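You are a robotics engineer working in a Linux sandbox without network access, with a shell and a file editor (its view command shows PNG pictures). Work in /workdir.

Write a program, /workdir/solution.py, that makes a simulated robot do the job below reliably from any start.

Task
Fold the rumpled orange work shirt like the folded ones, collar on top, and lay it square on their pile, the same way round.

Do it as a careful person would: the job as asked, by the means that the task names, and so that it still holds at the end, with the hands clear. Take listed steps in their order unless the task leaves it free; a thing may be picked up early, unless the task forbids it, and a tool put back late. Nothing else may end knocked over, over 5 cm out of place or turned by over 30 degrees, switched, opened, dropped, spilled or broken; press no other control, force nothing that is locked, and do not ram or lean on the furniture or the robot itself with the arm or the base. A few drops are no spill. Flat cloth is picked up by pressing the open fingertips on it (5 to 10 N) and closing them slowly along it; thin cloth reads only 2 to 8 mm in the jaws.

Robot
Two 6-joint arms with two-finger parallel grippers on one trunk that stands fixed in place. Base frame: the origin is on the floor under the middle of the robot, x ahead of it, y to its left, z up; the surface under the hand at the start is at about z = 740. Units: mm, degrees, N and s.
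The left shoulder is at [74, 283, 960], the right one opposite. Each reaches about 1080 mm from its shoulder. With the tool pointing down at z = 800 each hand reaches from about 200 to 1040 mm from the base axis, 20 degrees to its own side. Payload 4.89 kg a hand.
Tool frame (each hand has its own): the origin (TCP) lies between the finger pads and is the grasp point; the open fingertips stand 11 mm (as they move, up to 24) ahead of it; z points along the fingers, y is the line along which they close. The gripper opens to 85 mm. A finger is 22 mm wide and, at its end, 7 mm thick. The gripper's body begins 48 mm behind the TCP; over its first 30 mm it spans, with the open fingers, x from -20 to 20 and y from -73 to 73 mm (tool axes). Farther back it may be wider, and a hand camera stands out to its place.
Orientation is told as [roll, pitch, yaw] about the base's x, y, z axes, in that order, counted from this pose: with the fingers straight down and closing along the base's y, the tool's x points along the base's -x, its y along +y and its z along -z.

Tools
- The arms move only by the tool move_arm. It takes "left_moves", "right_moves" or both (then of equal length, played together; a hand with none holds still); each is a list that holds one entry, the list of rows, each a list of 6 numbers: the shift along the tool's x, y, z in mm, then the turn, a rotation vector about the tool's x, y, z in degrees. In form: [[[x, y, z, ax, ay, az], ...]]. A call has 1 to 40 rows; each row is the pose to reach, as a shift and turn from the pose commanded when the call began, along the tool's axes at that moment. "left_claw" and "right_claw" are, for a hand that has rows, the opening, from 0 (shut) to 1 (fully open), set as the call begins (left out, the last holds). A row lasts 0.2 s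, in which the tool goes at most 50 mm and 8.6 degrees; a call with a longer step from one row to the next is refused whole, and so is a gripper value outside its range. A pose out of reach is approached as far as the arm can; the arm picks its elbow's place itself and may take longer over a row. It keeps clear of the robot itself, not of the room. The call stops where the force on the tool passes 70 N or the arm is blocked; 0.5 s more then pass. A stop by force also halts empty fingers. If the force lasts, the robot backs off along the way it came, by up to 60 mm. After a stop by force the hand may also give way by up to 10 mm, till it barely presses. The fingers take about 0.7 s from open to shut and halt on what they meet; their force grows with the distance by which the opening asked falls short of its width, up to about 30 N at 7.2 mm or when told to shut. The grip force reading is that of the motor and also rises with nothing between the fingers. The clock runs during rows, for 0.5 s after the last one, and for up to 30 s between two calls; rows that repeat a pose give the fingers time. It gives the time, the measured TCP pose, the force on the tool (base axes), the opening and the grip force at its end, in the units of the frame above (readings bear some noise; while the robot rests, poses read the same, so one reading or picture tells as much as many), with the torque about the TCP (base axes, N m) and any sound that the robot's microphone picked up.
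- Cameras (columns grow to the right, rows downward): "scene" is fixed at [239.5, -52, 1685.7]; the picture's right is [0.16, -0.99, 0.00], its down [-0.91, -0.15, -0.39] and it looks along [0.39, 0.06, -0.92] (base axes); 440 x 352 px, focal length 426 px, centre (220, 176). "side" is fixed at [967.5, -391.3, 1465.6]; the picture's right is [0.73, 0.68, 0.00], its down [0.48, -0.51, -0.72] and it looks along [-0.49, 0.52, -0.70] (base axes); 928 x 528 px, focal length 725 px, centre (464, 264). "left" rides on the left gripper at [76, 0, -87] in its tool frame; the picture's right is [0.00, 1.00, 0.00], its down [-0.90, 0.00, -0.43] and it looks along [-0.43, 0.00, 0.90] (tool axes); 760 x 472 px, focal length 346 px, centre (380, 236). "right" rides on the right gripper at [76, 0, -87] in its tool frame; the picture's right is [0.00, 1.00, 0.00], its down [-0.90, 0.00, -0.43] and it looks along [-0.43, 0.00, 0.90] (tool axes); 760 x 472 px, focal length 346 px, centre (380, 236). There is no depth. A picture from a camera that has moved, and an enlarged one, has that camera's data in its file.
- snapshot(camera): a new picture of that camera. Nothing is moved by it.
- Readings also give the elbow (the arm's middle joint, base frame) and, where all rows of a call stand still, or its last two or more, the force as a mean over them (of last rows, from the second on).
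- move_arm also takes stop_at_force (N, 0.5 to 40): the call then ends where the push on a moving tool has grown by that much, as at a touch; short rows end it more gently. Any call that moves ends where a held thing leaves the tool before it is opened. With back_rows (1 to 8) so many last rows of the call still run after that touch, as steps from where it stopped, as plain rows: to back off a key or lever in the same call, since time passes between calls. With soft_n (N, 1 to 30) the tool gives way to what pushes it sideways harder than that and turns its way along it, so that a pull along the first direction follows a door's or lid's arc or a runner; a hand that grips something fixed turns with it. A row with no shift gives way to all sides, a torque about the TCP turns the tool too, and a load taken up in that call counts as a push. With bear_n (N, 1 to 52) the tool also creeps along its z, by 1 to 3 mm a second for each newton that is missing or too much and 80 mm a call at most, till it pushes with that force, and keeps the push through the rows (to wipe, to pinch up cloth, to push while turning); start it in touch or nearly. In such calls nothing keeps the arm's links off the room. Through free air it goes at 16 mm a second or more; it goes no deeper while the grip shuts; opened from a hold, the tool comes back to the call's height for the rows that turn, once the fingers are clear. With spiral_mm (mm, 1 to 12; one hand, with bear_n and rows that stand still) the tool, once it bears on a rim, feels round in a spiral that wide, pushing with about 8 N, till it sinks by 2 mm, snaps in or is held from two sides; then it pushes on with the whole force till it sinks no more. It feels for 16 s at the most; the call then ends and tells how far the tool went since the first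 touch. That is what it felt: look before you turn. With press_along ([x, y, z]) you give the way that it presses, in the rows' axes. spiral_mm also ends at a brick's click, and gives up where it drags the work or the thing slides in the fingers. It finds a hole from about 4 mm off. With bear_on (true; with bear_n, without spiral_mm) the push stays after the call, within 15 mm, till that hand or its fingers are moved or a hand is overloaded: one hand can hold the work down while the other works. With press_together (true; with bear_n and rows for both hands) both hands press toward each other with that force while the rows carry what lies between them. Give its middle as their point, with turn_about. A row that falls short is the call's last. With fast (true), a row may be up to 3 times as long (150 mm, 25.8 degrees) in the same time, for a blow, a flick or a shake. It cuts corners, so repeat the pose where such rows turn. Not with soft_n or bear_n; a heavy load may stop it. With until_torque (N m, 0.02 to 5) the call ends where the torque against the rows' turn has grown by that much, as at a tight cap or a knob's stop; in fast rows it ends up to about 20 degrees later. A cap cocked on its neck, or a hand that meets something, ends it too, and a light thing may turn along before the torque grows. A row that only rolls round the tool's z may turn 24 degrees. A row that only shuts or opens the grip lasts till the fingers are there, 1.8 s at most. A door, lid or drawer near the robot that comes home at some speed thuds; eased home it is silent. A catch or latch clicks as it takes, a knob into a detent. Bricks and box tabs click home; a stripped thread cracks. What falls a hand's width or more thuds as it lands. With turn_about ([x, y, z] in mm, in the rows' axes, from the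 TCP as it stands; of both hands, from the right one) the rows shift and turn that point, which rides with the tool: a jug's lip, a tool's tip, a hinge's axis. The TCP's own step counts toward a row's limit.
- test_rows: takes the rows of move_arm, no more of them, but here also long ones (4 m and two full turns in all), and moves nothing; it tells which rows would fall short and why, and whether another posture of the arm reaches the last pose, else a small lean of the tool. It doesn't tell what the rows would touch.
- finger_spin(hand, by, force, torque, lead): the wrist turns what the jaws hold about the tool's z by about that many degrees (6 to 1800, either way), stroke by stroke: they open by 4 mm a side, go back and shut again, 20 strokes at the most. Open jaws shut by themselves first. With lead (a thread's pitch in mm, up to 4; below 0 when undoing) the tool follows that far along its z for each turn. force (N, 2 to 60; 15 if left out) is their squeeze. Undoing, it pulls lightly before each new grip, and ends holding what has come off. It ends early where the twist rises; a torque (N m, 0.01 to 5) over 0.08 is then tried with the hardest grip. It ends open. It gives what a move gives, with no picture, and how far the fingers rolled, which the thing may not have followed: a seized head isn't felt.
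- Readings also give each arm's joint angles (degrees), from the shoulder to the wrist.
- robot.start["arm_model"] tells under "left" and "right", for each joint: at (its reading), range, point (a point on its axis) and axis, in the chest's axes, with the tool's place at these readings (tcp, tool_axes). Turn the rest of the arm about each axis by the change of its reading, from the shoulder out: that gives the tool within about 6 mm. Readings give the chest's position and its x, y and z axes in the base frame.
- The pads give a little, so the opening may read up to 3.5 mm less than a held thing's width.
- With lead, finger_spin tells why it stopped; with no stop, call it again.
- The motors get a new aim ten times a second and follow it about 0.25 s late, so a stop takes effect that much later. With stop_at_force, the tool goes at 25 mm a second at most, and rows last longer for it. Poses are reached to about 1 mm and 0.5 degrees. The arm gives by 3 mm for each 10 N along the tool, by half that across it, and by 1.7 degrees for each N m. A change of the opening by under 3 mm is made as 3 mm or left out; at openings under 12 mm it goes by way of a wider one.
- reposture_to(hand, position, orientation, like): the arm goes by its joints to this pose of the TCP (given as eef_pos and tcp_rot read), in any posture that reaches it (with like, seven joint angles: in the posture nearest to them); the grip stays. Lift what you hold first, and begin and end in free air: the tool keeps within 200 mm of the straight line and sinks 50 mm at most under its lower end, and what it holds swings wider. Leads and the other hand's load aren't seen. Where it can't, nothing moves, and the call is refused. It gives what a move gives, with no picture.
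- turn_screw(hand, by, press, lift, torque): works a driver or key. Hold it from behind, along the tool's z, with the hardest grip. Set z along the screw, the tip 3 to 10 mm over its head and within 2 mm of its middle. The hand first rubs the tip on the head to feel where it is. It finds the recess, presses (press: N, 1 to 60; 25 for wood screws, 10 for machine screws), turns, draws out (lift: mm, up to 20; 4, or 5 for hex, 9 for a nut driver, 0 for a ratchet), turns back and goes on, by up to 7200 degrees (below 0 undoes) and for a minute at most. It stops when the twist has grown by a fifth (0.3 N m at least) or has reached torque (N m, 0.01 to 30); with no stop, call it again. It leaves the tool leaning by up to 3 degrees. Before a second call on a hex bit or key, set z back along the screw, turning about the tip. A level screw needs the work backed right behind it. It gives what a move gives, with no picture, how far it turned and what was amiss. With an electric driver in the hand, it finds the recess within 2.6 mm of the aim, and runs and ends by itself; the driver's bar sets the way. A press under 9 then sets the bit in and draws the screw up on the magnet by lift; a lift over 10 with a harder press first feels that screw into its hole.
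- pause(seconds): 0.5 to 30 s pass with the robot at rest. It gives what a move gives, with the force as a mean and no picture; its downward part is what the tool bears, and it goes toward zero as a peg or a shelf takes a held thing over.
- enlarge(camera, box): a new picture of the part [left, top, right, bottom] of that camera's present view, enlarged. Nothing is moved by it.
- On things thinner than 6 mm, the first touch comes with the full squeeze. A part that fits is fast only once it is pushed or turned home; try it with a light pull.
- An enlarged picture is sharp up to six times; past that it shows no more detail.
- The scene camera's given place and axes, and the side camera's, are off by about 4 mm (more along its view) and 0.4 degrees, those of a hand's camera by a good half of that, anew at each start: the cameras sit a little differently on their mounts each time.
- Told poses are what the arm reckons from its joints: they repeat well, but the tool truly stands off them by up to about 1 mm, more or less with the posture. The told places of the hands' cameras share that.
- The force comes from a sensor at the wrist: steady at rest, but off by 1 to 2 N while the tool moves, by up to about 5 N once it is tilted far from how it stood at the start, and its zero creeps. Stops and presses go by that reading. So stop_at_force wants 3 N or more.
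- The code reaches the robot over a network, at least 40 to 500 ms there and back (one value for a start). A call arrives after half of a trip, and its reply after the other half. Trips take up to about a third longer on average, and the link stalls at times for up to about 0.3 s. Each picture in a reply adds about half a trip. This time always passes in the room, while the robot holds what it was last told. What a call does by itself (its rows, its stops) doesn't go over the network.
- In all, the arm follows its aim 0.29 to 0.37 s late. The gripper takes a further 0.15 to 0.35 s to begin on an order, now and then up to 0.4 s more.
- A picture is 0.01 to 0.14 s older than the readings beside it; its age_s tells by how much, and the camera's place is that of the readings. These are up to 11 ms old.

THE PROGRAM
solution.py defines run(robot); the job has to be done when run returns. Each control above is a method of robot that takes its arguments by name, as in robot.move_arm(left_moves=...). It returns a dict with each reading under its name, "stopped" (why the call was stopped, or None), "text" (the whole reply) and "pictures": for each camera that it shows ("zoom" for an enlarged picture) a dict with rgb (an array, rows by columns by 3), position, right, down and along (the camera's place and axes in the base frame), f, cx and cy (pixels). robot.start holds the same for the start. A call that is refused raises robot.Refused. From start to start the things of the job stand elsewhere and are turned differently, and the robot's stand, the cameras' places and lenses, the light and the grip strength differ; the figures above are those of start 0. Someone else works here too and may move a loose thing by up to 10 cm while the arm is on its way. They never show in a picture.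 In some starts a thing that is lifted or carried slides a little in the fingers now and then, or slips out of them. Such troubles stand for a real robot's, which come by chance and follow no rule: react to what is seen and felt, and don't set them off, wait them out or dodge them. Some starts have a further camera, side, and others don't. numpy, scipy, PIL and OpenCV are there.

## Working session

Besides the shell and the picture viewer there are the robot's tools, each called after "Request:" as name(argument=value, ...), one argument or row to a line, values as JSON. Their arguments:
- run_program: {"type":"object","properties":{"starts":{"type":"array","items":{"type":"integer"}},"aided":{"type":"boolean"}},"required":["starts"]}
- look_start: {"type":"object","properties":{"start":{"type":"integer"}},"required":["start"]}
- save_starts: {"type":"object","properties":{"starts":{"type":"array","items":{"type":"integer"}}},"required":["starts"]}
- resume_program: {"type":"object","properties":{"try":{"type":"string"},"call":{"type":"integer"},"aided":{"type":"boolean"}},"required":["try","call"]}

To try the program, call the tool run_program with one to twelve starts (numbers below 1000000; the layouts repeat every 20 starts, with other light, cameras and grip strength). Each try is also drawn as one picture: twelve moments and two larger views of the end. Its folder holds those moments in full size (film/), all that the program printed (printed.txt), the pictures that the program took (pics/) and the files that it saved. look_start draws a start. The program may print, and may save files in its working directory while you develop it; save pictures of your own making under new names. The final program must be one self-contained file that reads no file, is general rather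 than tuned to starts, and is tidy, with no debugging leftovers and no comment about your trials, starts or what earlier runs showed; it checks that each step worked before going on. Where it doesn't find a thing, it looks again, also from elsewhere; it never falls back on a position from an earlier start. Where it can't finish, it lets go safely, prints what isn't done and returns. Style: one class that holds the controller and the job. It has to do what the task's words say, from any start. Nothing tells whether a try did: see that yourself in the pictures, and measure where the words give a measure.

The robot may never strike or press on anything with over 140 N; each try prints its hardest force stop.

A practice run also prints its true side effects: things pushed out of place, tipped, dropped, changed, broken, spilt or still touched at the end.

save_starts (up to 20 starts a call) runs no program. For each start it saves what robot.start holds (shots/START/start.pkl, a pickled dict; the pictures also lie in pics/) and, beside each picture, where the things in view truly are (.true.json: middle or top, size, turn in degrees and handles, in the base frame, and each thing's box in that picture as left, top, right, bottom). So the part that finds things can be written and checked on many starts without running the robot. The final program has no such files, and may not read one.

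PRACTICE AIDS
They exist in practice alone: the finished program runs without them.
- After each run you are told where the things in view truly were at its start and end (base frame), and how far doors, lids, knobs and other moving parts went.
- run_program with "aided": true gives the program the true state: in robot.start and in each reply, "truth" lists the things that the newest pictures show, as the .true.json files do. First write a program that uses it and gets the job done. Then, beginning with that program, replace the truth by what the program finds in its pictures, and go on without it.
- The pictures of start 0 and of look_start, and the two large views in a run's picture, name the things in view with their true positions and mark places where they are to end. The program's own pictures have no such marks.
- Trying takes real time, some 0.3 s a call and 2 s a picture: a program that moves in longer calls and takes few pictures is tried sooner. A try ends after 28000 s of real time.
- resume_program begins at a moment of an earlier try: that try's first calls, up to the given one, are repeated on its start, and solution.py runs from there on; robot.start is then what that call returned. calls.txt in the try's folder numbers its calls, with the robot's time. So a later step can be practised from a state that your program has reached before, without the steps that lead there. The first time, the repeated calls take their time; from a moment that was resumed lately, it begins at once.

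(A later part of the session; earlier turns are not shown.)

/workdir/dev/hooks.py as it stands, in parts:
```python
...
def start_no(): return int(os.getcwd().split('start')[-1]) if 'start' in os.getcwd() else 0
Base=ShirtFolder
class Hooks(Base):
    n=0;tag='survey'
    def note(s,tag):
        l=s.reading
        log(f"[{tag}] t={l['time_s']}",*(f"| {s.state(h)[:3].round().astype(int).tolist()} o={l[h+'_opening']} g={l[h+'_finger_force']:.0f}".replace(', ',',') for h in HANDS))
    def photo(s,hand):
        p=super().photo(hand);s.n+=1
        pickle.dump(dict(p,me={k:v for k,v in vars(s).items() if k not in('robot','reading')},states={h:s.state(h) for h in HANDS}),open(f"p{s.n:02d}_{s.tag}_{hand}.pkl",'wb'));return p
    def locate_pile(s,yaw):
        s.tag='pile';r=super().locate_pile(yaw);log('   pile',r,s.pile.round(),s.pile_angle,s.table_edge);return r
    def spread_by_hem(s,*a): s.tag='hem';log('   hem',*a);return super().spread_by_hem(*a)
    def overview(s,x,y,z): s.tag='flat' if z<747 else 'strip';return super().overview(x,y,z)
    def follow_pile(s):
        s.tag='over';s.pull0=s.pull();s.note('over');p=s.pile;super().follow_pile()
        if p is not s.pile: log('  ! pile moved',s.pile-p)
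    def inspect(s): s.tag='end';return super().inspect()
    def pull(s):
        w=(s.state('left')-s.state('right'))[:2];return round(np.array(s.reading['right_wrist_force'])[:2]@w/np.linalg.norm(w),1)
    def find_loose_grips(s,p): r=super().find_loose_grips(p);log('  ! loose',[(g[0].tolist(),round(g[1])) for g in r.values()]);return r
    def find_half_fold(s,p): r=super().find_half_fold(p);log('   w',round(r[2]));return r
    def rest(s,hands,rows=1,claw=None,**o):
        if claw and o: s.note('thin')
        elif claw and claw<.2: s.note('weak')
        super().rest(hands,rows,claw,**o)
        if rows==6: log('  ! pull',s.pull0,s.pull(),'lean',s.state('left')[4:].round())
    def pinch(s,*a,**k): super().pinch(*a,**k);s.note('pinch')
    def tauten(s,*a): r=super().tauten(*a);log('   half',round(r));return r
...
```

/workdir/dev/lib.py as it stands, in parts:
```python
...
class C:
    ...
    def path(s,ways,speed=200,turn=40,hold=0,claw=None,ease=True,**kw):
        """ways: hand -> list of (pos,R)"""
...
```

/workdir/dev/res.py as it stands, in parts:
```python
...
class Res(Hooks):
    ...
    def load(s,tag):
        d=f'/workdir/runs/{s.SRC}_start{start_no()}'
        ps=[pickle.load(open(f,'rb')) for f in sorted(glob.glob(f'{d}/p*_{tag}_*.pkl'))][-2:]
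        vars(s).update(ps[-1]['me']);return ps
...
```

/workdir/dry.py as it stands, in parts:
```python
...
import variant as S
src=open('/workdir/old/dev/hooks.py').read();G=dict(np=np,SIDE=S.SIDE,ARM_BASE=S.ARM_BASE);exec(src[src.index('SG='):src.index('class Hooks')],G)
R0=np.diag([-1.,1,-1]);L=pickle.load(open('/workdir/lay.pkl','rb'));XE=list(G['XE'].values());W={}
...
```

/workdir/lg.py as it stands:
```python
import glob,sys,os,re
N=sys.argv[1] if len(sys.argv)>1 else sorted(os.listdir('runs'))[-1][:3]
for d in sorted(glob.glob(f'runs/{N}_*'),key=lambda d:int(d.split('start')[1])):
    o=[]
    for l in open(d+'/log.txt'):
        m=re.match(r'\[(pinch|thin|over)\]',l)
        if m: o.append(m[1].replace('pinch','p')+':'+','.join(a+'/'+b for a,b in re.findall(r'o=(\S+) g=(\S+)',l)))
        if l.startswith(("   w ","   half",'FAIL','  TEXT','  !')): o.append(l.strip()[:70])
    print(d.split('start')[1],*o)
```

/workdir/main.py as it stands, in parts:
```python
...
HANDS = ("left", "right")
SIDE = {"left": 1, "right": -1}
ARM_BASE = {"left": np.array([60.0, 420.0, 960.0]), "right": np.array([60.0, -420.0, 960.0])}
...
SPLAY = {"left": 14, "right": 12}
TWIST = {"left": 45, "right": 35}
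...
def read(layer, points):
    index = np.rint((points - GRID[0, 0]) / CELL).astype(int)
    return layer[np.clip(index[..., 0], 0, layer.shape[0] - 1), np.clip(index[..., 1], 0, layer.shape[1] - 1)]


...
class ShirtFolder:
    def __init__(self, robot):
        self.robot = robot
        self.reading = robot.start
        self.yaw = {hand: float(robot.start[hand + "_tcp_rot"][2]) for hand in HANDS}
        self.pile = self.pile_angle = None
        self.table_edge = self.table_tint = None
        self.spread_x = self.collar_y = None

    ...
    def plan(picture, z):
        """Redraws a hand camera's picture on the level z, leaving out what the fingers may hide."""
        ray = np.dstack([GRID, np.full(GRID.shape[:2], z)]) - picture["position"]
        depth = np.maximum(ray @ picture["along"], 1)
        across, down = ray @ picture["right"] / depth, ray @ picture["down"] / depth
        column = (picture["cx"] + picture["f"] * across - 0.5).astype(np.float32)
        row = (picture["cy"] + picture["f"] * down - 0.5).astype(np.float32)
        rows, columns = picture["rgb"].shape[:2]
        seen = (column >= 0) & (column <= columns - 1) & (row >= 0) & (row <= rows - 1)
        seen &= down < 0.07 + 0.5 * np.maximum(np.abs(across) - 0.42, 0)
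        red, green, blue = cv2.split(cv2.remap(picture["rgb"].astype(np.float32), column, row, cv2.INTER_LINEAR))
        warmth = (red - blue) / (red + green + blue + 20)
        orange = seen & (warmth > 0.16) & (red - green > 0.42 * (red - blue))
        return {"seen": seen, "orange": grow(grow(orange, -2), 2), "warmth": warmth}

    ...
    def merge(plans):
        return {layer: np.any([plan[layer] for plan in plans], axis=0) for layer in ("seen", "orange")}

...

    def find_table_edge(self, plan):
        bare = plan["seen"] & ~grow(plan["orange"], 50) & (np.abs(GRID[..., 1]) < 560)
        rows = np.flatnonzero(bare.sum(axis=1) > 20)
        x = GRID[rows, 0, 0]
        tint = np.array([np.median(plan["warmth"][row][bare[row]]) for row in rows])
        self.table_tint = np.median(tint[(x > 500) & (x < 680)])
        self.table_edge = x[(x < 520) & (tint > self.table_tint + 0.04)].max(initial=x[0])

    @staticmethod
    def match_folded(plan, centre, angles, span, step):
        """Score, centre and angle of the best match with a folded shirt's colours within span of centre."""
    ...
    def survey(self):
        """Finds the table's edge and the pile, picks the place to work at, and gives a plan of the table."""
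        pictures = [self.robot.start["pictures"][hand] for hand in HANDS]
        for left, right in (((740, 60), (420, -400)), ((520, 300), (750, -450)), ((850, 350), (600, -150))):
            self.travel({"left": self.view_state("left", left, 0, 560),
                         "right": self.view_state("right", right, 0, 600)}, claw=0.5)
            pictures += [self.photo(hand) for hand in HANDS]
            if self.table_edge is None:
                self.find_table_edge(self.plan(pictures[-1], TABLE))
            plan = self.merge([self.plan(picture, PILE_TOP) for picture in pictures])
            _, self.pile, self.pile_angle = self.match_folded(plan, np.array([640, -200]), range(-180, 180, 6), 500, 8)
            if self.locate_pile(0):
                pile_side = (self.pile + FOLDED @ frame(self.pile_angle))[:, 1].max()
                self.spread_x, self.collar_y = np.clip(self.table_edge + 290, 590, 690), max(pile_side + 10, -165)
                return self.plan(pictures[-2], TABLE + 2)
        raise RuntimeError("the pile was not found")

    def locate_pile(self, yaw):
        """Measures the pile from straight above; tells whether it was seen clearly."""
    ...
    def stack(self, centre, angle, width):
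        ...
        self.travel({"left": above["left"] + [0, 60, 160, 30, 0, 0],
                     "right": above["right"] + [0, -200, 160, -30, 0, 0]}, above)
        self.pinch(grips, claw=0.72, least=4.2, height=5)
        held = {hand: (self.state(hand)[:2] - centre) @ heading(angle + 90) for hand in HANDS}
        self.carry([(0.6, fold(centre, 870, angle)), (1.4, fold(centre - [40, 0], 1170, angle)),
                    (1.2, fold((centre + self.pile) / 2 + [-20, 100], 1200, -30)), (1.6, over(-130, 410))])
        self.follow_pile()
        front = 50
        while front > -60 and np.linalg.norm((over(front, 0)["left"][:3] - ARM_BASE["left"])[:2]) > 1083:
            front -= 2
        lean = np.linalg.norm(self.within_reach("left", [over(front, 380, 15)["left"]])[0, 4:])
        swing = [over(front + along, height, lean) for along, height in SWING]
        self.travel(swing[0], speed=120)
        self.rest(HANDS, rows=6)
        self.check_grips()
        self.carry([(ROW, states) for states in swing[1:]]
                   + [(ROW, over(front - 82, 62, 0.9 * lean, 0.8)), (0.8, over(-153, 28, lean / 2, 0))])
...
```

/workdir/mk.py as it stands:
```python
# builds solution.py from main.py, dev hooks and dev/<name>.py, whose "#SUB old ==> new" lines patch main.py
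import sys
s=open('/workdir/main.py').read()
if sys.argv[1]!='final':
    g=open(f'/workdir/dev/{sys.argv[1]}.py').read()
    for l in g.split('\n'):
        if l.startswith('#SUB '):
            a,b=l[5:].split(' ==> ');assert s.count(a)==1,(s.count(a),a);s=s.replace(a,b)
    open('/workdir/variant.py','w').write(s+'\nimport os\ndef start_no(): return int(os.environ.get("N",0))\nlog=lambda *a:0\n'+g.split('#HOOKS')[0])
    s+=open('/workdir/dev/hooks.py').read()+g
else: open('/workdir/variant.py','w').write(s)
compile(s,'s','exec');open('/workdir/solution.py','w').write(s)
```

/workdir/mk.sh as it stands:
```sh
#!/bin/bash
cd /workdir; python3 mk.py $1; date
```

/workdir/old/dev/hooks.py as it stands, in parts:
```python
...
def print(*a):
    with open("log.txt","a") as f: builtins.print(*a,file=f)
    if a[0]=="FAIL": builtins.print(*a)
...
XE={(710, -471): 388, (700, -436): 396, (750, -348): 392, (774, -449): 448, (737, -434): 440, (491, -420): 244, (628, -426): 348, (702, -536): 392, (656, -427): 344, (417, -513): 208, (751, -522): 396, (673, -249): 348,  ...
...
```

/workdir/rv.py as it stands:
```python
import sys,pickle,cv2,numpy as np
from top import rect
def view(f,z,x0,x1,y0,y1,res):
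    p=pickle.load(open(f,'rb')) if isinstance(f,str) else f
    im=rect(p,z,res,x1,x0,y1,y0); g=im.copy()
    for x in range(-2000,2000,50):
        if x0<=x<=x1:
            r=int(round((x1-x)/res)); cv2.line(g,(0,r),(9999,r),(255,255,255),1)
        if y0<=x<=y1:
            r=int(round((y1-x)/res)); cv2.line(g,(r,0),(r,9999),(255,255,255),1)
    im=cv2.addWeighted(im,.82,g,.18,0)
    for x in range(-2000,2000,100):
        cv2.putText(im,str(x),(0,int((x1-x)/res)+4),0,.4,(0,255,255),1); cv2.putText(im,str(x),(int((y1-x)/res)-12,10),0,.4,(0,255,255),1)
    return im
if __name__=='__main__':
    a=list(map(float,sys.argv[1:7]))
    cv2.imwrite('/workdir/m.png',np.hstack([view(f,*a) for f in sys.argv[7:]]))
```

View /workdir/m.png

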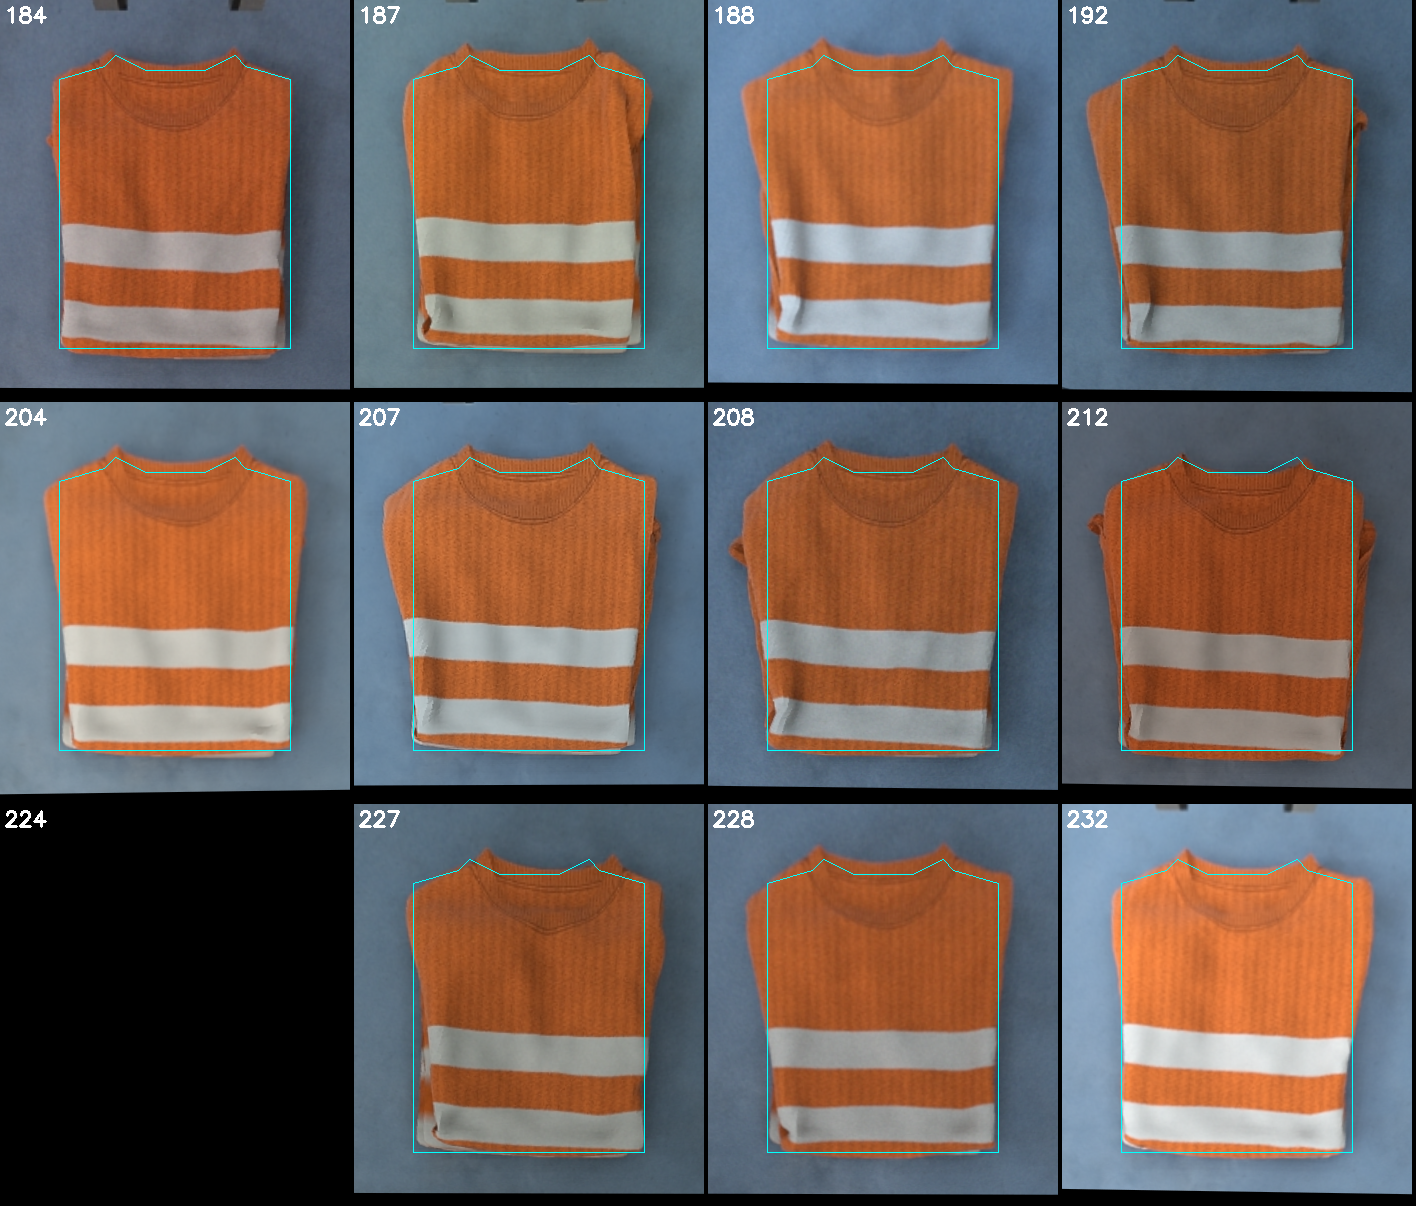

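```bash
cd /workdir && sed -i "s|for l in open(d+'/log.txt'):|for l in (open(d+'/log.txt') if os.path.exists(d+'/log.txt') else []):|" lg.py; cat > t8.py <<'E'
import pickle,glob,json,cv2,numpy as np,main as S,sys
def startpic(d,h):
    j=json.load(open(f'{d}/pics/000_{h}.json'));p={k:np.array(v) for k,v in j.items()};p['rgb']=cv2.imread(f'{d}/pics/000_{h}.png')[...,::-1];return p
if __name__=='__main__':
    d='runs/021_start224';F=S.ShirtFolder.__new__(S.ShirtFolder)
    ps=[startpic(d,h) for h in S.HANDS]+[pickle.load(open(f,'rb')) for f in sorted(glob.glob(d+'/p0*pkl'))]
    pl=F.merge([F.plan(p,779) for p in ps]);print(F.match_folded(pl,np.array([640,-200]),range(-180,180,6),500,8),F.match_folded(pl,np.array([737,-434]),range(-30,30,6),50,8))
    a=(pl['seen']*80+pl['orange']*170).astype('u1')[::-1,::-1]
    b=np.vstack([np.hstack([cv2.resize(p['rgb'][...,::-1],(380,236)) for p in ps[i:i+2]]) for i in(0,2)])
    cv2.imwrite('m.png',np.hstack([b,cv2.cvtColor(cv2.resize(a,(730,472)),cv2.COLOR_GRAY2BGR)]))
E
python3 t8.py
```

```text
(np.float32(0.5673521), array([597.83981817,  64.0274968 ]), -42.0) (np.float32(0.32558855), array([ 726.53514172, -410.96770222]), 6.0)
```

View /workdir/m.png

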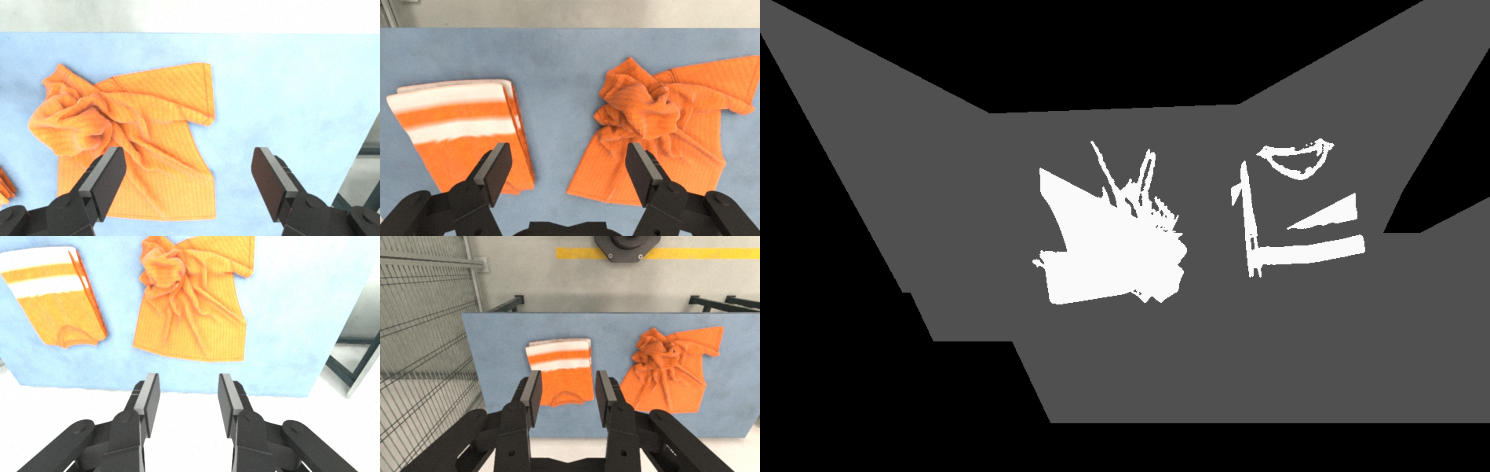

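Request:
save_starts(
  starts=[1000,1001,1002,1003,1004,1005,1006,1007,1008,1009,1010,1011,1012,1013,1014,1015,1016,1017,1018,1019],
)

```text
shots/1000: start.pkl, pics/000_scene.true.json, pics/000_right.true.json, pics/000_left.true.json, pics/000_side.true.json
shots/1001: start.pkl, pics/000_scene.true.json, pics/000_right.true.json, pics/000_left.true.json, pics/000_side.true.json
shots/1002: start.pkl, pics/000_scene.true.json, pics/000_right.true.json, pics/000_left.true.json, pics/000_side.true.json
shots/1003: start.pkl, pics/000_scene.true.json, pics/000_right.true.json, pics/000_left.true.json, pics/000_side.true.json
shots/1004: start.pkl, pics/000_scene.true.json, pics/000_right.true.json, pics/000_left.true.json, pics/000_side.true.json
shots/1005: start.pkl, pics/000_scene.true.json, pics/000_right.true.json, pics/000_left.true.json, pics/000_side.true.json
shots/1006: start.pkl, pics/000_scene.true.json, pics/000_right.true.json, pics/000_left.true.json, pics/000_side.true.json
shots/1007: start.pkl, pics/000_scene.true.json, pics/000_right.true.json, pics/000_left.true.json, pics/000_side.true.json
shots/1008: start.pkl, pics/000_scene.true.json, pics/000_right.true.json, pics/000_left.true.json, pics/000_side.true.json
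shots/1009: start.pkl, pics/000_scene.true.json, pics/000_right.true.json, pics/000_left.true.json, pics/000_side.true.json
shots/1010: start.pkl, pics/000_scene.true.json, pics/000_right.true.json, pics/000_left.true.json, pics/000_side.true.json
shots/1011: start.pkl, pics/000_scene.true.json, pics/000_right.true.json, pics/000_left.true.json, pics/000_side.true.json
shots/1012: start.pkl, pics/000_scene.true.json, pics/000_right.true.json, pics/000_left.true.json, pics/000_side.true.json
shots/1013: start.pkl, pics/000_scene.true.json, pics/000_right.true.json, pics/000_left.true.json, pics/000_side.true.json
shots/1014: start.pkl, pics/000_scene.true.json, pics/000_right.true.json, pics/000_left.true.json, pics/000_side.true.json
shots/1015: start.pkl, pics/000_scene.true.json, pics/000_right.true.json, pics/000_left.true.json, pics/000_side.true.json
shots/1016: start.pkl, pics/000_scene.true.json, pics/000_right.true.json, pics/000_left.true.json, pics/000_side.true.json
shots/1017: start.pkl, pics/000_scene.true.json, pics/000_right.true.json, pics/000_left.true.json, pics/000_side.true.json
shots/1018: start.pkl, pics/000_scene.true.json, pics/000_right.true.json, pics/000_left.true.json, pics/000_side.true.json
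shots/1019: start.pkl, pics/000_scene.true.json, pics/000_right.true.json, pics/000_left.true.json, pics/000_side.true.json
```

Request:
save_starts(
  starts=[1020,1021,1022,1023,1024,1025,1026,1027,1028,1029,1030,1031,1032,1033,1034,1035,1036,1037,1038,1039],
)

```text
shots/1020: start.pkl, pics/000_scene.true.json, pics/000_right.true.json, pics/000_left.true.json, pics/000_side.true.json
shots/1021: start.pkl, pics/000_scene.true.json, pics/000_right.true.json, pics/000_left.true.json, pics/000_side.true.json
shots/1022: start.pkl, pics/000_scene.true.json, pics/000_right.true.json, pics/000_left.true.json, pics/000_side.true.json
shots/1023: start.pkl, pics/000_scene.true.json, pics/000_right.true.json, pics/000_left.true.json, pics/000_side.true.json
shots/1024: start.pkl, pics/000_scene.true.json, pics/000_right.true.json, pics/000_left.true.json, pics/000_side.true.json
shots/1025: start.pkl, pics/000_scene.true.json, pics/000_right.true.json, pics/000_left.true.json, pics/000_side.true.json
shots/1026: start.pkl, pics/000_scene.true.json, pics/000_right.true.json, pics/000_left.true.json, pics/000_side.true.json
shots/1027: start.pkl, pics/000_scene.true.json, pics/000_right.true.json, pics/000_left.true.json, pics/000_side.true.json
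shots/1028: start.pkl, pics/000_scene.true.json, pics/000_right.true.json, pics/000_left.true.json, pics/000_side.true.json
shots/1029: start.pkl, pics/000_scene.true.json, pics/000_right.true.json, pics/000_left.true.json, pics/000_side.true.json
shots/1030: start.pkl, pics/000_scene.true.json, pics/000_right.true.json, pics/000_left.true.json, pics/000_side.true.json
shots/1031: start.pkl, pics/000_scene.true.json, pics/000_right.true.json, pics/000_left.true.json, pics/000_side.true.json
shots/1032: start.pkl, pics/000_scene.true.json, pics/000_right.true.json, pics/000_left.true.json, pics/000_side.true.json
shots/1033: start.pkl, pics/000_scene.true.json, pics/000_right.true.json, pics/000_left.true.json, pics/000_side.true.json
shots/1034: start.pkl, pics/000_scene.true.json, pics/000_right.true.json, pics/000_left.true.json, pics/000_side.true.json
shots/1035: start.pkl, pics/000_scene.true.json, pics/000_right.true.json, pics/000_left.true.json, pics/000_side.true.json
shots/1036: start.pkl, pics/000_scene.true.json, pics/000_right.true.json, pics/000_left.true.json, pics/000_side.true.json
shots/1037: start.pkl, pics/000_scene.true.json, pics/000_right.true.json, pics/000_left.true.json, pics/000_side.true.json
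shots/1038: start.pkl, pics/000_scene.true.json, pics/000_right.true.json, pics/000_left.true.json, pics/000_side.true.json
shots/1039: start.pkl, pics/000_scene.true.json, pics/000_right.true.json, pics/000_left.true.json, pics/000_side.true.json
```

Request:
save_starts(
  starts=[1040,1041,1042,1043,1044,1045,1046,1047,1048,1049,1050,1051,1052,1053,1054,1055,1056,1057,1058,1059],
)

```text
shots/1040: start.pkl, pics/000_scene.true.json, pics/000_right.true.json, pics/000_left.true.json, pics/000_side.true.json
shots/1041: start.pkl, pics/000_scene.true.json, pics/000_right.true.json, pics/000_left.true.json, pics/000_side.true.json
shots/1042: start.pkl, pics/000_scene.true.json, pics/000_right.true.json, pics/000_left.true.json, pics/000_side.true.json
shots/1043: start.pkl, pics/000_scene.true.json, pics/000_right.true.json, pics/000_left.true.json, pics/000_side.true.json
shots/1044: start.pkl, pics/000_scene.true.json, pics/000_right.true.json, pics/000_left.true.json, pics/000_side.true.json
shots/1045: start.pkl, pics/000_scene.true.json, pics/000_right.true.json, pics/000_left.true.json, pics/000_side.true.json
shots/1046: start.pkl, pics/000_scene.true.json, pics/000_right.true.json, pics/000_left.true.json, pics/000_side.true.json
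shots/1047: start.pkl, pics/000_scene.true.json, pics/000_right.true.json, pics/000_left.true.json, pics/000_side.true.json
shots/1048: start.pkl, pics/000_scene.true.json, pics/000_right.true.json, pics/000_left.true.json, pics/000_side.true.json
shots/1049: start.pkl, pics/000_scene.true.json, pics/000_right.true.json, pics/000_left.true.json, pics/000_side.true.json
shots/1050: start.pkl, pics/000_scene.true.json, pics/000_right.true.json, pics/000_left.true.json, pics/000_side.true.json
shots/1051: start.pkl, pics/000_scene.true.json, pics/000_right.true.json, pics/000_left.true.json, pics/000_side.true.json
shots/1052: start.pkl, pics/000_scene.true.json, pics/000_right.true.json, pics/000_left.true.json, pics/000_side.true.json
shots/1053: start.pkl, pics/000_scene.true.json, pics/000_right.true.json, pics/000_left.true.json, pics/000_side.true.json
shots/1054: start.pkl, pics/000_scene.true.json, pics/000_right.true.json, pics/000_left.true.json, pics/000_side.true.json
shots/1055: start.pkl, pics/000_scene.true.json, pics/000_right.true.json, pics/000_left.true.json, pics/000_side.true.json
shots/1056: start.pkl, pics/000_scene.true.json, pics/000_right.true.json, pics/000_left.true.json, pics/000_side.true.json
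shots/1057: start.pkl, pics/000_scene.true.json, pics/000_right.true.json, pics/000_left.true.json, pics/000_side.true.json
shots/1058: start.pkl, pics/000_scene.true.json, pics/000_right.true.json, pics/000_left.true.json, pics/000_side.true.json
shots/1059: start.pkl, pics/000_scene.true.json, pics/000_right.true.json, pics/000_left.true.json, pics/000_side.true.json
```

```bash
cd /workdir; cat > t9.py <<'E'
import pickle,glob,json,cv2,numpy as np,main as S,sys,os
from t8 import startpic
L=pickle.load(open('lay.pkl','rb'));out=[];seen=set()
def px(p,X):
    v=X-p['position'];d=v@p['along'];u=(p['cx']+p['f']*(v@p['right'])/d).astype(int);w=(p['cy']+p['f']*(v@p['down'])/d).astype(int)
    k=(u>0)&(u<759)&(w>0)&(w<255);return p['rgb'][w[k],u[k]].astype(float)
for d in glob.glob('shots/*')+glob.glob('runs/01[2-8]*')+glob.glob('runs/02*'):
    n=int(d.split('start')[-1].split('/')[-1])
    if n in seen: continue
    seen.add(n)
    for h in S.HANDS:
        try:p=startpic(d,h)
        except Exception: continue
        a=p['rgb'][:255].reshape(-1,3).astype(float);w=(a[:,0]-a[:,2])/(a.sum(1)+20)
        o=a[w>.1];t=a[w<.02]
        if len(o)<500: continue
        wo=w[w>.1];hue=(o[:,0]-o[:,1])/(o[:,0]-o[:,2])
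        out.append((n,h,np.median(o,0).astype(int).tolist(),np.percentile(wo,[5,50]).round(2).tolist(),np.percentile(hue,[2,50]).round(2).tolist(),np.median(t,0).astype(int).tolist()))
print(len(out))
for k,key in(('warm',lambda o:o[3][1]),('hue',lambda o:o[4][1]),('dark',lambda o:o[2][0])):
    print(k)
    for o in sorted(out,key=key)[:6]: print(*o)
print('unclipped hue',sorted(o[4] for o in out if o[2][0]<225)[:4])
ys=[]
for f in glob.glob('runs/0[12]*/p02_survey_right.pkl'):
    p=pickle.load(open(f,'rb'));a=p['rgb'][:60,400:].reshape(-1,3).astype(float);w=(a[:,0]-a[:,2])/(a.sum(1)+20);o=a[w>.16]
    if len(o)>300: hue=(o[:,0]-o[:,1])/(o[:,0]-o[:,2]);ys.append((np.percentile(hue,[50,95]).round(2).tolist(),np.median(o,0).astype(int).tolist()))
print(sorted(ys)[::6])
print([os.path.basename(d) for d in glob.glob('shots/*') if not os.path.exists(d+'/pics/000_side.png')])
E
python3 t9.py
```

```text
266
warm
224 left [255, 184, 96] [0.22, 0.28] [0.26, 0.45] [224, 253, 254]
27 right [180, 105, 59] [0.22, 0.33] [0.59, 0.63] [102, 134, 164]
42 right [175, 104, 57] [0.22, 0.33] [0.57, 0.61] [92, 127, 156]
1024 right [255, 163, 78] [0.19, 0.34] [0.36, 0.53] [181, 212, 239]
1021 right [163, 92, 50] [0.21, 0.34] [0.6, 0.64] [90, 117, 142]
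23 right [148, 84, 44] [0.22, 0.34] [0.59, 0.63] [79, 106, 131]
hue
224 left [255, 184, 96] [0.22, 0.28] [0.26, 0.45] [224, 253, 254]
1024 right [255, 163, 78] [0.19, 0.34] [0.36, 0.53] [181, 212, 239]
1052 right [168, 89, 36] [0.32, 0.42] [0.59, 0.61] [93, 118, 136]
42 right [175, 104, 57] [0.22, 0.33] [0.57, 0.61] [92, 127, 156]
1029 right [159, 85, 38] [0.33, 0.39] [0.58, 0.62] [79, 102, 118]
9 right [215, 114, 51] [0.33, 0.4] [0.59, 0.62] [123, 151, 173]
dark
1057 right [126, 67, 32] [0.24, 0.38] [0.61, 0.63] [60, 76, 85]
38 right [128, 67, 30] [0.34, 0.39] [0.61, 0.63] [67, 85, 102]
156 right [129, 63, 27] [0.19, 0.42] [0.63, 0.67] [70, 81, 94]
1012 right [130, 70, 32] [0.3, 0.38] [0.59, 0.62] [71, 94, 115]
11 right [130, 68, 31] [0.22, 0.39] [0.6, 0.64] [76, 94, 109]
104 right [130, 65, 29] [0.18, 0.4] [0.63, 0.66] [72, 85, 99]
unclipped hue [[0.57, 0.61], [0.57, 0.62], [0.58, 0.62], [0.58, 0.62]]
[([0.07, 0.09], [197, 188, 80]), ([0.15, 0.17], [201, 184, 86]), ([0.19, 0.21], [152, 133, 54]), ([0.2, 0.22], [206, 181, 74]), ([0.22, 0.24], [161, 139, 53]), ([0.22, 0.25], [195, 167, 63]), ([0.23, 0.25], [195, 166, 64]), ([0.24, 0.26], [196, 166, 66]), ([0.24, 0.27], [214, 181, 73]), ([0.27, 0.29], [156, 129, 50])]
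[]
```

```bash
cd /workdir && python3 - <<'E'
s=open('main.py').read()
def rep(a,b):
    global s
    assert s.count(a)==1,a
    s=s.replace(a,b)
rep("""        orange = seen & (warmth > 0.16) & (red - green > 0.42 * (red - blue))
""","""        overexposed = red > 243
        orange = seen & (warmth > 0.16) & (red - green > np.where(overexposed, 0.18, 0.42) * (red - blue))
""")
rep("self.table_tint + 0.04)","self.table_tint + 0.025)")
open('main.py','w').write(s)
E
cat > t8b.py <<'E'
import pickle,glob,numpy as np,main as S
from t8 import startpic
from multiprocessing import Pool
L=pickle.load(open('lay.pkl','rb'));src=open('/workdir/old/dev/hooks.py').read();G=dict(np=np,SIDE=S.SIDE,ARM_BASE=S.ARM_BASE);exec(src[src.index('SG='):src.index('class Hooks')],G);XE=list(G['XE'].values())
def one(d):
    n=int(d.split('start')[1]);F=S.ShirtFolder.__new__(S.ShirtFolder)
    ps=[startpic(d,h) for h in S.HANDS]+[pickle.load(open(f,'rb')) for f in sorted(glob.glob(d+'/p0[12]*pkl'))]
    pl=F.merge([F.plan(p,779) for p in ps]);a=F.match_folded(pl,np.array([640,-200]),range(-180,180,6),500,8);b=F.match_folded(pl,np.array([640,200]),range(-180,180,12),250,8)
    F.find_table_edge(F.plan(ps[-1],740))
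    return f"{n}:{a[0]:.2f}/{b[0]:.2f} e{np.linalg.norm(a[1]-L[n%20]['c'][:2]):.0f} t{F.table_edge-XE[n%20]:.0f}"
print(*Pool(2).map(one,sorted(glob.glob('runs/018*')+glob.glob('runs/02[01]*'))),sep=' | ')
E
python3 t8b.py
cat > dev/g4.py <<'E'

V=[(64,68,50,35,17,16),(78,78,50,35,20,19),(64,68,28,15,17,16)][start_no()//20%3]
INSET=dict(zip(HANDS,V[:2]));TWIST=dict(zip(HANDS,V[2:]));SPLAY=dict(zip(HANDS,V[4:]))
#HOOKS
class X(Hooks):
    def put_down(s): raise RuntimeError('stop')
ShirtFolder=X
E
./mk.sh g4; for N in 0 20; do C=1 N=$N python3 dry.py "range(20)"; done
```

```text
101:0.82/0.54 e17 t-14 | 102:0.87/0.54 e14 t-8 | 104:0.85/0.50 e20 t-2 | 106:0.85/0.53 e18 t96 | 108:0.86/0.52 e13 t-6 | 112:0.84/0.53 e15 t-2 | 113:0.85/0.53 e12 t-6 | 114:0.89/0.52 e9 t-6 | 115:0.82/0.53 e16 t10 | 116:0.83/0.53 e14 t-2 | 117:0.85/0.54 e16 t0 | 119:0.84/0.52 e23 t-16 | 127:0.83/0.54 e15 t-2 | 128:0.82/0.53 e9 t-6 | 132:0.83/0.53 e10 t-8 | 136:0.84/0.53 e14 t-4 | 147:0.84/0.53 e23 t-2 | 148:0.84/0.54 e19 t-4 | 152:0.83/0.53 e15 t-4 | 156:0.85/0.53 e14 t6 | 167:0.81/0.53 e15 t-2 | 168:0.85/0.53 e13 t-8 | 172:0.83/0.52 e16 t-6 | 176:0.82/0.53 e14 t-2 | 184:0.84/0.51 e20 t-8 | 187:0.82/0.53 e15 t-6 | 188:0.86/0.53 e13 t-2 | 192:0.85/0.53 e16 t-4 | 204:0.84/0.50 e20 t-4 | 207:0.83/0.54 e15 t-4 | 208:0.85/0.53 e13 t-6 | 212:0.84/0.53 e16 t-8 | 224:0.84/0.50 e13 t0 | 227:0.80/0.53 e15 t-2 | 228:0.84/0.53 e9 t-2 | 232:0.87/0.52 e16 t-4
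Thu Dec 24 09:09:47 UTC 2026
stack:613 {'q6': (-174, 11, 9)}
stack>pinch:265 {'q6': (-174, 11, 0)}
stack>pinch:266 {'q6': (-174, 11, 0)}
stack:617 {'clear': ((28, 'w2', 'tool'), 3, 10)}
stack:625 {'clear': ((42, 'w2', 'elbow'), 9, 3)}
stack:628 {'clear': ((40, 'cam', 'upper'), 9, 2), 'D': (-815, 10, 5)}
stack:613 {'clear': ((40, 'fing', 'fing'), 0, 11), 'q6': (-174, 11, 9)}
stack>pinch:265 {'clear': ((40, 'fing', 'fing'), 0, 0), 'q6': (-174, 11, 0)}
stack>pinch:266 {'clear': ((40, 'fing', 'fing'), 0, 0), 'q6': (-174, 11, 0)}
stack:617 {'clear': ((28, 'w2', 'tool'), 3, 10)}
stack:625 {'clear': ((42, 'w2', 'elbow'), 9, 3)}
stack:628 {'clear': ((40, 'cam', 'upper'), 9, 2), 'D': (-827, 10, 5)}
```

```bash
cd /workdir && python3 - <<'E'
s=open('main.py').read()
def rep(a,b):
    global s
    assert s.count(a)==1,a
    s=s.replace(a,b)
rep("""        self.table_tint = np.median(tint[(x > 500) & (x < 680)])
        self.table_edge = x[(x < 520) & (tint > self.table_tint + 0.025)].max(initial=x[0])
""","""        cools = tint[:-6] - tint[6:] > 0.025
        self.table_edge = x[:-6][cools & (x[:-6] < 520)].max(initial=x[0])
""")
rep("self.table_edge = self.table_tint = None","self.table_edge = None")
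rep('''    def find_table_edge(self, plan):
''','''    def find_table_edge(self, plan):
        """The near edge is where the floor's colour last gives way to the table's cooler one."""
''')
rep("""            _, self.pile, self.pile_angle = self.match_folded(plan, np.array([640, -200]), range(-180, 180, 6), 500, 8)
            if self.locate_pile(0):""","""            score, self.pile, self.pile_angle = self.match_folded(plan, (640, -200), range(-180, 180, 6), 500, 8)
            if score > 0.62 and self.locate_pile(0):""")
rep("while front > -60 and","while front > -90 and")
open('main.py','w').write(s)
E
python3 t8b.py | sed 's/:[0-9./]* e[0-9]*//g'; ./mk.sh g4
```

```text
101 t-14 | 102 t-8 | 104 t-2 | 106 t96 | 108 t-6 | 112 t-2 | 113 t-6 | 114 t-8 | 115 t8 | 116 t-2 | 117 t0 | 119 t-16 | 127 t-2 | 128 t-6 | 132 t-8 | 136 t-4 | 147 t-2 | 148 t-4 | 152 t-4 | 156 t4 | 167 t-2 | 168 t-8 | 172 t-6 | 176 t-2 | 184 t-8 | 187 t-6 | 188 t-4 | 192 t-4 | 204 t-4 | 207 t-4 | 208 t-6 | 212 t-8 | 224 t-2 | 227 t-2 | 228 t-2 | 232 t-4
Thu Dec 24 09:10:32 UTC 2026
```

Request:
run_program(
  starts=[244,248,252,247,264,268,272,267,224,288,292,287],
)

```text
start 244: the program ran to its end; ended at 111 s after 54 calls; force stops 0; side effects: none; picture: runs/025_start244/film.png
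truly, at the start (base frame, mm): orange work shirt middle [682.0, 51.0, 759.0], its own corners (two of the hem, then the upper outer ends) [[970.0, 299.0, 742.0], [912.0, -188.0, 742.0], [617.0, -97.0, 741.0], [494.0, 229.0, 741.0]], the middle of its top edge [535.0, -92.0, 747.0], 52% lying open; folded work shirt middle [737.0, -434.0, 769.0], turned -83.0 degrees; folded work shirt middle [740.0, -422.0, 749.0], turned -85.0 degrees
truly, at the end (base frame, mm): orange work shirt middle [714.0, -439.0, 793.0], its own corners (two of the hem, then the upper outer ends) [[830.0, -319.0, 790.0], [843.0, -521.0, 793.0], [801.0, -421.0, 787.0], [820.0, -492.0, 801.0]], the middle of its top edge [894.0, -428.0, 781.0], 27% lying open
The shirt lies folded on the pile.

start 248: the program ran to its end; ended at 117 s after 60 calls; force stops 0; side effects: none; picture: runs/025_start248/film.png
truly, at the start (base frame, mm): orange work shirt middle [592.0, 70.0, 759.0], its own corners (two of the hem, then the upper outer ends) [[910.0, 278.0, 742.0], [790.0, -198.0, 742.0], [509.0, -69.0, 741.0], [429.0, 270.0, 741.0]], the middle of its top edge [428.0, -53.0, 746.0], 52% lying open; folded work shirt middle [656.0, -427.0, 769.0], turned -75.0 degrees; folded work shirt middle [657.0, -420.0, 749.0], turned -78.0 degrees
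truly, at the end (base frame, mm): orange work shirt middle [647.0, -427.0, 792.0], its own corners (two of the hem, then the upper outer ends) [[751.0, -317.0, 789.0], [783.0, -557.0, 790.0], [758.0, -432.0, 787.0], [768.0, -387.0, 785.0]], the middle of its top edge [832.0, -405.0, 781.0], 30% lying open
The shirt lies folded on the pile.

start 252: the program ran to its end; ended at 140 s after 61 calls; force stops 0; side effects: none; picture: runs/025_start252/film.png
truly, at the start (base frame, mm): orange work shirt middle [613.0, 48.0, 759.0], its own corners (two of the hem, then the upper outer ends) [[825.0, 363.0, 742.0], [899.0, -122.0, 742.0], [590.0, -113.0, 741.0], [385.0, 169.0, 741.0]], the middle of its top edge [510.0, -129.0, 747.0], 52% lying open; folded work shirt middle [629.0, -480.0, 769.0], turned -74.0 degrees; folded work shirt middle [629.0, -474.0, 749.0], turned -77.0 degrees
truly, at the end (base frame, mm): orange work shirt middle [612.0, -482.0, 793.0], its own corners (two of the hem, then the upper outer ends) [[653.0, -301.0, 780.0], [754.0, -558.0, 800.0], [706.0, -448.0, 791.0], [716.0, -507.0, 798.0]], the middle of its top edge [796.0, -426.0, 781.0], 29% lying open
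The shirt lies folded on the pile.

start 247: the program ran to its end; ended at 121 s after 60 calls; force stops 0; side effects: none; picture: runs/025_start247/film.png
truly, at the start (base frame, mm): orange work shirt middle [607.0, -21.0, 759.0], its own corners (two of the hem, then the upper outer ends) [[895.0, 228.0, 742.0], [838.0, -260.0, 742.0], [542.0, -169.0, 741.0], [419.0, 157.0, 741.0]], the middle of its top edge [460.0, -164.0, 747.0], 52% lying open; folded work shirt middle [702.0, -536.0, 769.0], turned -78.0 degrees; folded work shirt middle [704.0, -526.0, 749.0], turned -81.0 degrees
truly, at the end (base frame, mm): orange work shirt middle [693.0, -541.0, 793.0], its own corners (two of the hem, then the upper outer ends) [[802.0, -414.0, 786.0], [844.0, -644.0, 790.0], [793.0, -533.0, 784.0], [795.0, -570.0, 794.0]], the middle of its top edge [876.0, -499.0, 781.0], 28% lying open
The shirt lies folded on the pile.

start 264: the program ran to its end; ended at 119 s after 57 calls; force stops 0; side effects: none; picture: runs/025_start264/film.png
truly, at the start (base frame, mm): orange work shirt middle [682.0, 51.0, 759.0], its own corners (two of the hem, then the upper outer ends) [[970.0, 299.0, 742.0], [912.0, -188.0, 742.0], [617.0, -97.0, 741.0], [494.0, 229.0, 741.0]], the middle of its top edge [535.0, -92.0, 747.0], 52% lying open; folded work shirt middle [737.0, -434.0, 769.0], turned -83.0 degrees; folded work shirt middle [740.0, -422.0, 749.0], turned -85.0 degrees
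truly, at the end (base frame, mm): orange work shirt middle [727.0, -441.0, 795.0], its own corners (two of the hem, then the upper outer ends) [[840.0, -345.0, 783.0], [860.0, -512.0, 785.0], [807.0, -407.0, 790.0], [833.0, -488.0, 802.0]], the middle of its top edge [911.0, -428.0, 781.0], 27% lying open
The shirt lies folded on the pile.

start 268: the program ran to its end; ended at 136 s after 61 calls; force stops 0; side effects: none; picture: runs/025_start268/film.png
truly, at the start (base frame, mm): orange work shirt middle [592.0, 70.0, 759.0], its own corners (two of the hem, then the upper outer ends) [[910.0, 278.0, 742.0], [790.0, -198.0, 742.0], [509.0, -69.0, 741.0], [429.0, 270.0, 741.0]], the middle of its top edge [428.0, -53.0, 746.0], 52% lying open; folded work shirt middle [656.0, -427.0, 769.0], turned -75.0 degrees; folded work shirt middle [657.0, -420.0, 749.0], turned -78.0 degrees
truly, at the end (base frame, mm): orange work shirt middle [649.0, -431.0, 793.0], its own corners (two of the hem, then the upper outer ends) [[737.0, -301.0, 794.0], [781.0, -526.0, 796.0], [742.0, -420.0, 784.0], [758.0, -444.0, 789.0]], the middle of its top edge [832.0, -399.0, 781.0], 28% lying open
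The shirt lies folded on the pile.

start 272: the program ran to its end; ended at 124 s after 56 calls; force stops 0; side effects: none; picture: runs/025_start272/film.png
truly, at the start (base frame, mm): orange work shirt middle [613.0, 48.0, 759.0], its own corners (two of the hem, then the upper outer ends) [[825.0, 363.0, 742.0], [899.0, -122.0, 742.0], [590.0, -113.0, 741.0], [385.0, 169.0, 741.0]], the middle of its top edge [510.0, -129.0, 747.0], 52% lying open; folded work shirt middle [629.0, -480.0, 769.0], turned -74.0 degrees; folded work shirt middle [629.0, -474.0, 749.0], turned -77.0 degrees
truly, at the end (base frame, mm): orange work shirt middle [614.0, -479.0, 794.0], its own corners (two of the hem, then the upper outer ends) [[695.0, -367.0, 804.0], [756.0, -542.0, 795.0], [665.0, -396.0, 812.0], [719.0, -483.0, 803.0]], the middle of its top edge [796.0, -436.0, 781.0], 28% lying open
The shirt lies folded on the pile.

start 267: the program ran to its end; ended at 114 s after 57 calls; force stops 0; side effects: none; picture: runs/025_start267/film.png
truly, at the start (base frame, mm): orange work shirt middle [607.0, -21.0, 759.0], its own corners (two of the hem, then the upper outer ends) [[895.0, 227.0, 742.0], [837.0, -260.0, 742.0], [542.0, -169.0, 741.0], [419.0, 157.0, 741.0]], the middle of its top edge [460.0, -164.0, 747.0], 52% lying open
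truly, at the end (base frame, mm): orange work shirt middle [669.0, -545.0, 796.0], its own corners (two of the hem, then the upper outer ends) [[758.0, -423.0, 786.0], [786.0, -619.0, 781.0], [750.0, -510.0, 782.0], [773.0, -590.0, 801.0]], the middle of its top edge [862.0, -507.0, 781.0], 27% lying open
The shirt lies folded on the pile.

start 224: the program ran to its end; ended at 123 s after 58 calls; force stops 0; side effects: none; picture: runs/025_start224/film.png
truly, at the start (base frame, mm): orange work shirt middle [682.0, 51.0, 759.0], its own corners (two of the hem, then the upper outer ends) [[970.0, 299.0, 742.0], [912.0, -188.0, 742.0], [617.0, -97.0, 741.0], [494.0, 229.0, 741.0]], the middle of its top edge [535.0, -92.0, 747.0], 52% lying open; folded work shirt middle [737.0, -434.0, 769.0], turned -83.0 degrees; folded work shirt middle [740.0, -422.0, 749.0], turned -85.0 degrees
truly, at the end (base frame, mm): orange work shirt middle [746.0, -444.0, 794.0], its own corners (two of the hem, then the upper outer ends) [[792.0, -402.0, 789.0], [767.0, -489.0, 788.0], [865.0, -460.0, 780.0], [894.0, -446.0, 787.0]], the middle of its top edge [934.0, -412.0, 748.0], 29% lying open
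The shirt lies folded on the pile.

start 288: the program ran to its end; ended at 114 s after 57 calls; force stops 0; side effects: none; picture: runs/025_start288/film.png
truly, at the start (base frame, mm): orange work shirt middle [592.0, 70.0, 759.0], its own corners (two of the hem, then the upper outer ends) [[910.0, 278.0, 742.0], [790.0, -198.0, 742.0], [509.0, -69.0, 741.0], [429.0, 270.0, 741.0]], the middle of its top edge [428.0, -53.0, 746.0], 52% lying open; folded work shirt middle [656.0, -427.0, 769.0], turned -75.0 degrees; folded work shirt middle [657.0, -420.0, 749.0], turned -78.0 degrees
truly, at the end (base frame, mm): orange work shirt middle [646.0, -428.0, 791.0], its own corners (two of the hem, then the upper outer ends) [[749.0, -290.0, 789.0], [785.0, -497.0, 796.0], [739.0, -411.0, 784.0], [757.0, -419.0, 789.0]], the middle of its top edge [825.0, -385.0, 781.0], 29% lying open
The shirt lies folded on the pile.

start 292: the program ran to its end; ended at 116 s after 56 calls; force stops 0; side effects: none; picture: runs/025_start292/film.png
truly, at the start (base frame, mm): orange work shirt middle [613.0, 48.0, 759.0], its own corners (two of the hem, then the upper outer ends) [[825.0, 363.0, 742.0], [899.0, -122.0, 742.0], [590.0, -113.0, 741.0], [385.0, 169.0, 741.0]], the middle of its top edge [510.0, -129.0, 747.0], 52% lying open; folded work shirt middle [629.0, -480.0, 769.0], turned -74.0 degrees; folded work shirt middle [629.0, -474.0, 749.0], turned -77.0 degrees
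truly, at the end (base frame, mm): orange work shirt middle [612.0, -490.0, 792.0], its own corners (two of the hem, then the upper outer ends) [[720.0, -355.0, 792.0], [752.0, -542.0, 789.0], [717.0, -505.0, 786.0], [710.0, -512.0, 797.0]], the middle of its top edge [785.0, -442.0, 781.0], 28% lying open
The shirt lies folded on the pile.

start 287: the program ran to its end; ended at 114 s after 57 calls; force stops 0; side effects: none; picture: runs/025_start287/film.png
truly, at the start (base frame, mm): orange work shirt middle [607.0, -21.0, 759.0], its own corners (two of the hem, then the upper outer ends) [[895.0, 227.0, 742.0], [837.0, -260.0, 742.0], [542.0, -169.0, 741.0], [419.0, 157.0, 741.0]], the middle of its top edge [460.0, -164.0, 747.0], 52% lying open; folded work shirt middle [702.0, -536.0, 769.0], turned -78.0 degrees; folded work shirt middle [704.0, -526.0, 749.0], turned -81.0 degrees
truly, at the end (base frame, mm): orange work shirt middle [690.0, -530.0, 793.0], its own corners (two of the hem, then the upper outer ends) [[801.0, -409.0, 787.0], [820.0, -594.0, 787.0], [794.0, -524.0, 785.0], [807.0, -524.0, 789.0]], the middle of its top edge [872.0, -495.0, 781.0], 28% lying open
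The shirt lies folded on the pile.
```

```bash
cd /workdir; python3 lg.py | sed 's/ .* w 2/ w 2/'; python3 ms.py; python3 all.py - end 4 400
```

```text
224 w 229 p:4.5/41,6.1/25 over:4.5/40,5.1/41 ! pull 9.0 13.4 lean [ 43. -57.]
244 w 250 p:6.4/24,7.2/16 over:6.0/23,6.8/16 ! pull 10.1 7.2 lean [ 41. -54.]
247 w 252 p:6.3/20,5.6/24 over:5.3/38,5.6/24 ! pull 6.2 8.7 lean [ 34. -62.]
248 w 250 p:7.6/18,4.8/23 over:6.4/15,4.4/24 ! pull 7.0 7.4 lean [ 25. -38.]
252 w 258 thin:3.6/38,6.5/32 p:6.5/21,6.5/32 over:6.1/19,6.1/29 ! pull 8.6 8.7 lean [ 25. -43.]
264 w 246 p:4.5/38,6.0/22 over:4.5/37,5.1/37 ! pull 14.1 19.5 lean [ 43. -56.]
267 w 245 p:7.2/20,7.2/15 over:6.4/17,6.0/11 ! pull 5.2 5.5 lean [ 31. -64.]
268 w 252 p:6.0/11,6.0/12 over:4.8/27,4.8/27 ! pull 10.4 13.5 lean [ 26. -40.]
272 w 246 p:7.1/18,6.4/30 over:6.0/13,6.0/28 ! pull 3.2 2.9 lean [ 28. -49.]
287 w 248 p:7.3/14,6.7/17 over:5.3/28,6.4/16 ! pull 3.6 3.5 lean [ 35. -62.]
288 w 252 p:6.8/17,6.5/20 over:6.5/16,6.0/20 ! pull 5.1 4.7 lean [ 26. -39.]
292 w 254 p:5.9/28,7.4/23 over:5.5/27,6.2/19 ! pull 6.7 11.1 lean [ 25. -44.]
 224 len 664 w  236  228  244  244  244 collar   4 | L  133  132  132  134  134 R  138  133  132  134  136 | max 135 139 far 214
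 244 len 662 w  260  250  250  242  246 collar   8 | L  127  123  124  130  126 R  138  139  144  148  152 | max 130 152 far 178
 247 len 675 w  254  250  252  246  246 collar   0 | L  134  133  136  142  143 R  128  135  140  150  133 | max 143 152 far 181
 248 len 671 w  254  252  250  242  234 collar   0 | L  139  147  146  153  150 R  131  141  151  153  150 | max 154 155 far 187
 252 len 660 w  260  258  258  246  242 collar   2 | L  132  133  140  141  139 R  132  134  138  141  140 | max 154 141 far 191
 264 len 663 w  252  252  246  242  244 collar  -2 | L  137  134  136  136  136 R  125  127  132  136  138 | max 138 142 far 186
 267 len 681 w  256  248  246  244  244 collar   0 | L  134  131  133  134  133 R  132  131  133  134  133 | max 135 134 far 178
 268 len 660 w  258  256  252  254  254 collar  -6 | L  139  137  137  137  136 R  127  133  138  144  142 | max 140 145 far 184
 272 len 648 w  250  250  246  244  246 collar   0 | L  134  133  132  135  133 R  128  129  130  132  131 | max 137 133 far 183
 287 len 658 w  242  246  248  246  246 collar  -2 | L  136  145  151  155  151 R  129  129  132  132  131 | max 156 133 far 182
 288 len 684 w  258  252  252  248  244 collar   0 | L  137  141  143  149  154 R  129  131  134  135  132 | max 155 137 far 186
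 292 len 668 w  256  256  254  252  256 collar   6 | L  137  134  134  136  137 R  132  135  138  145  142 | max 138 145 far 175
```

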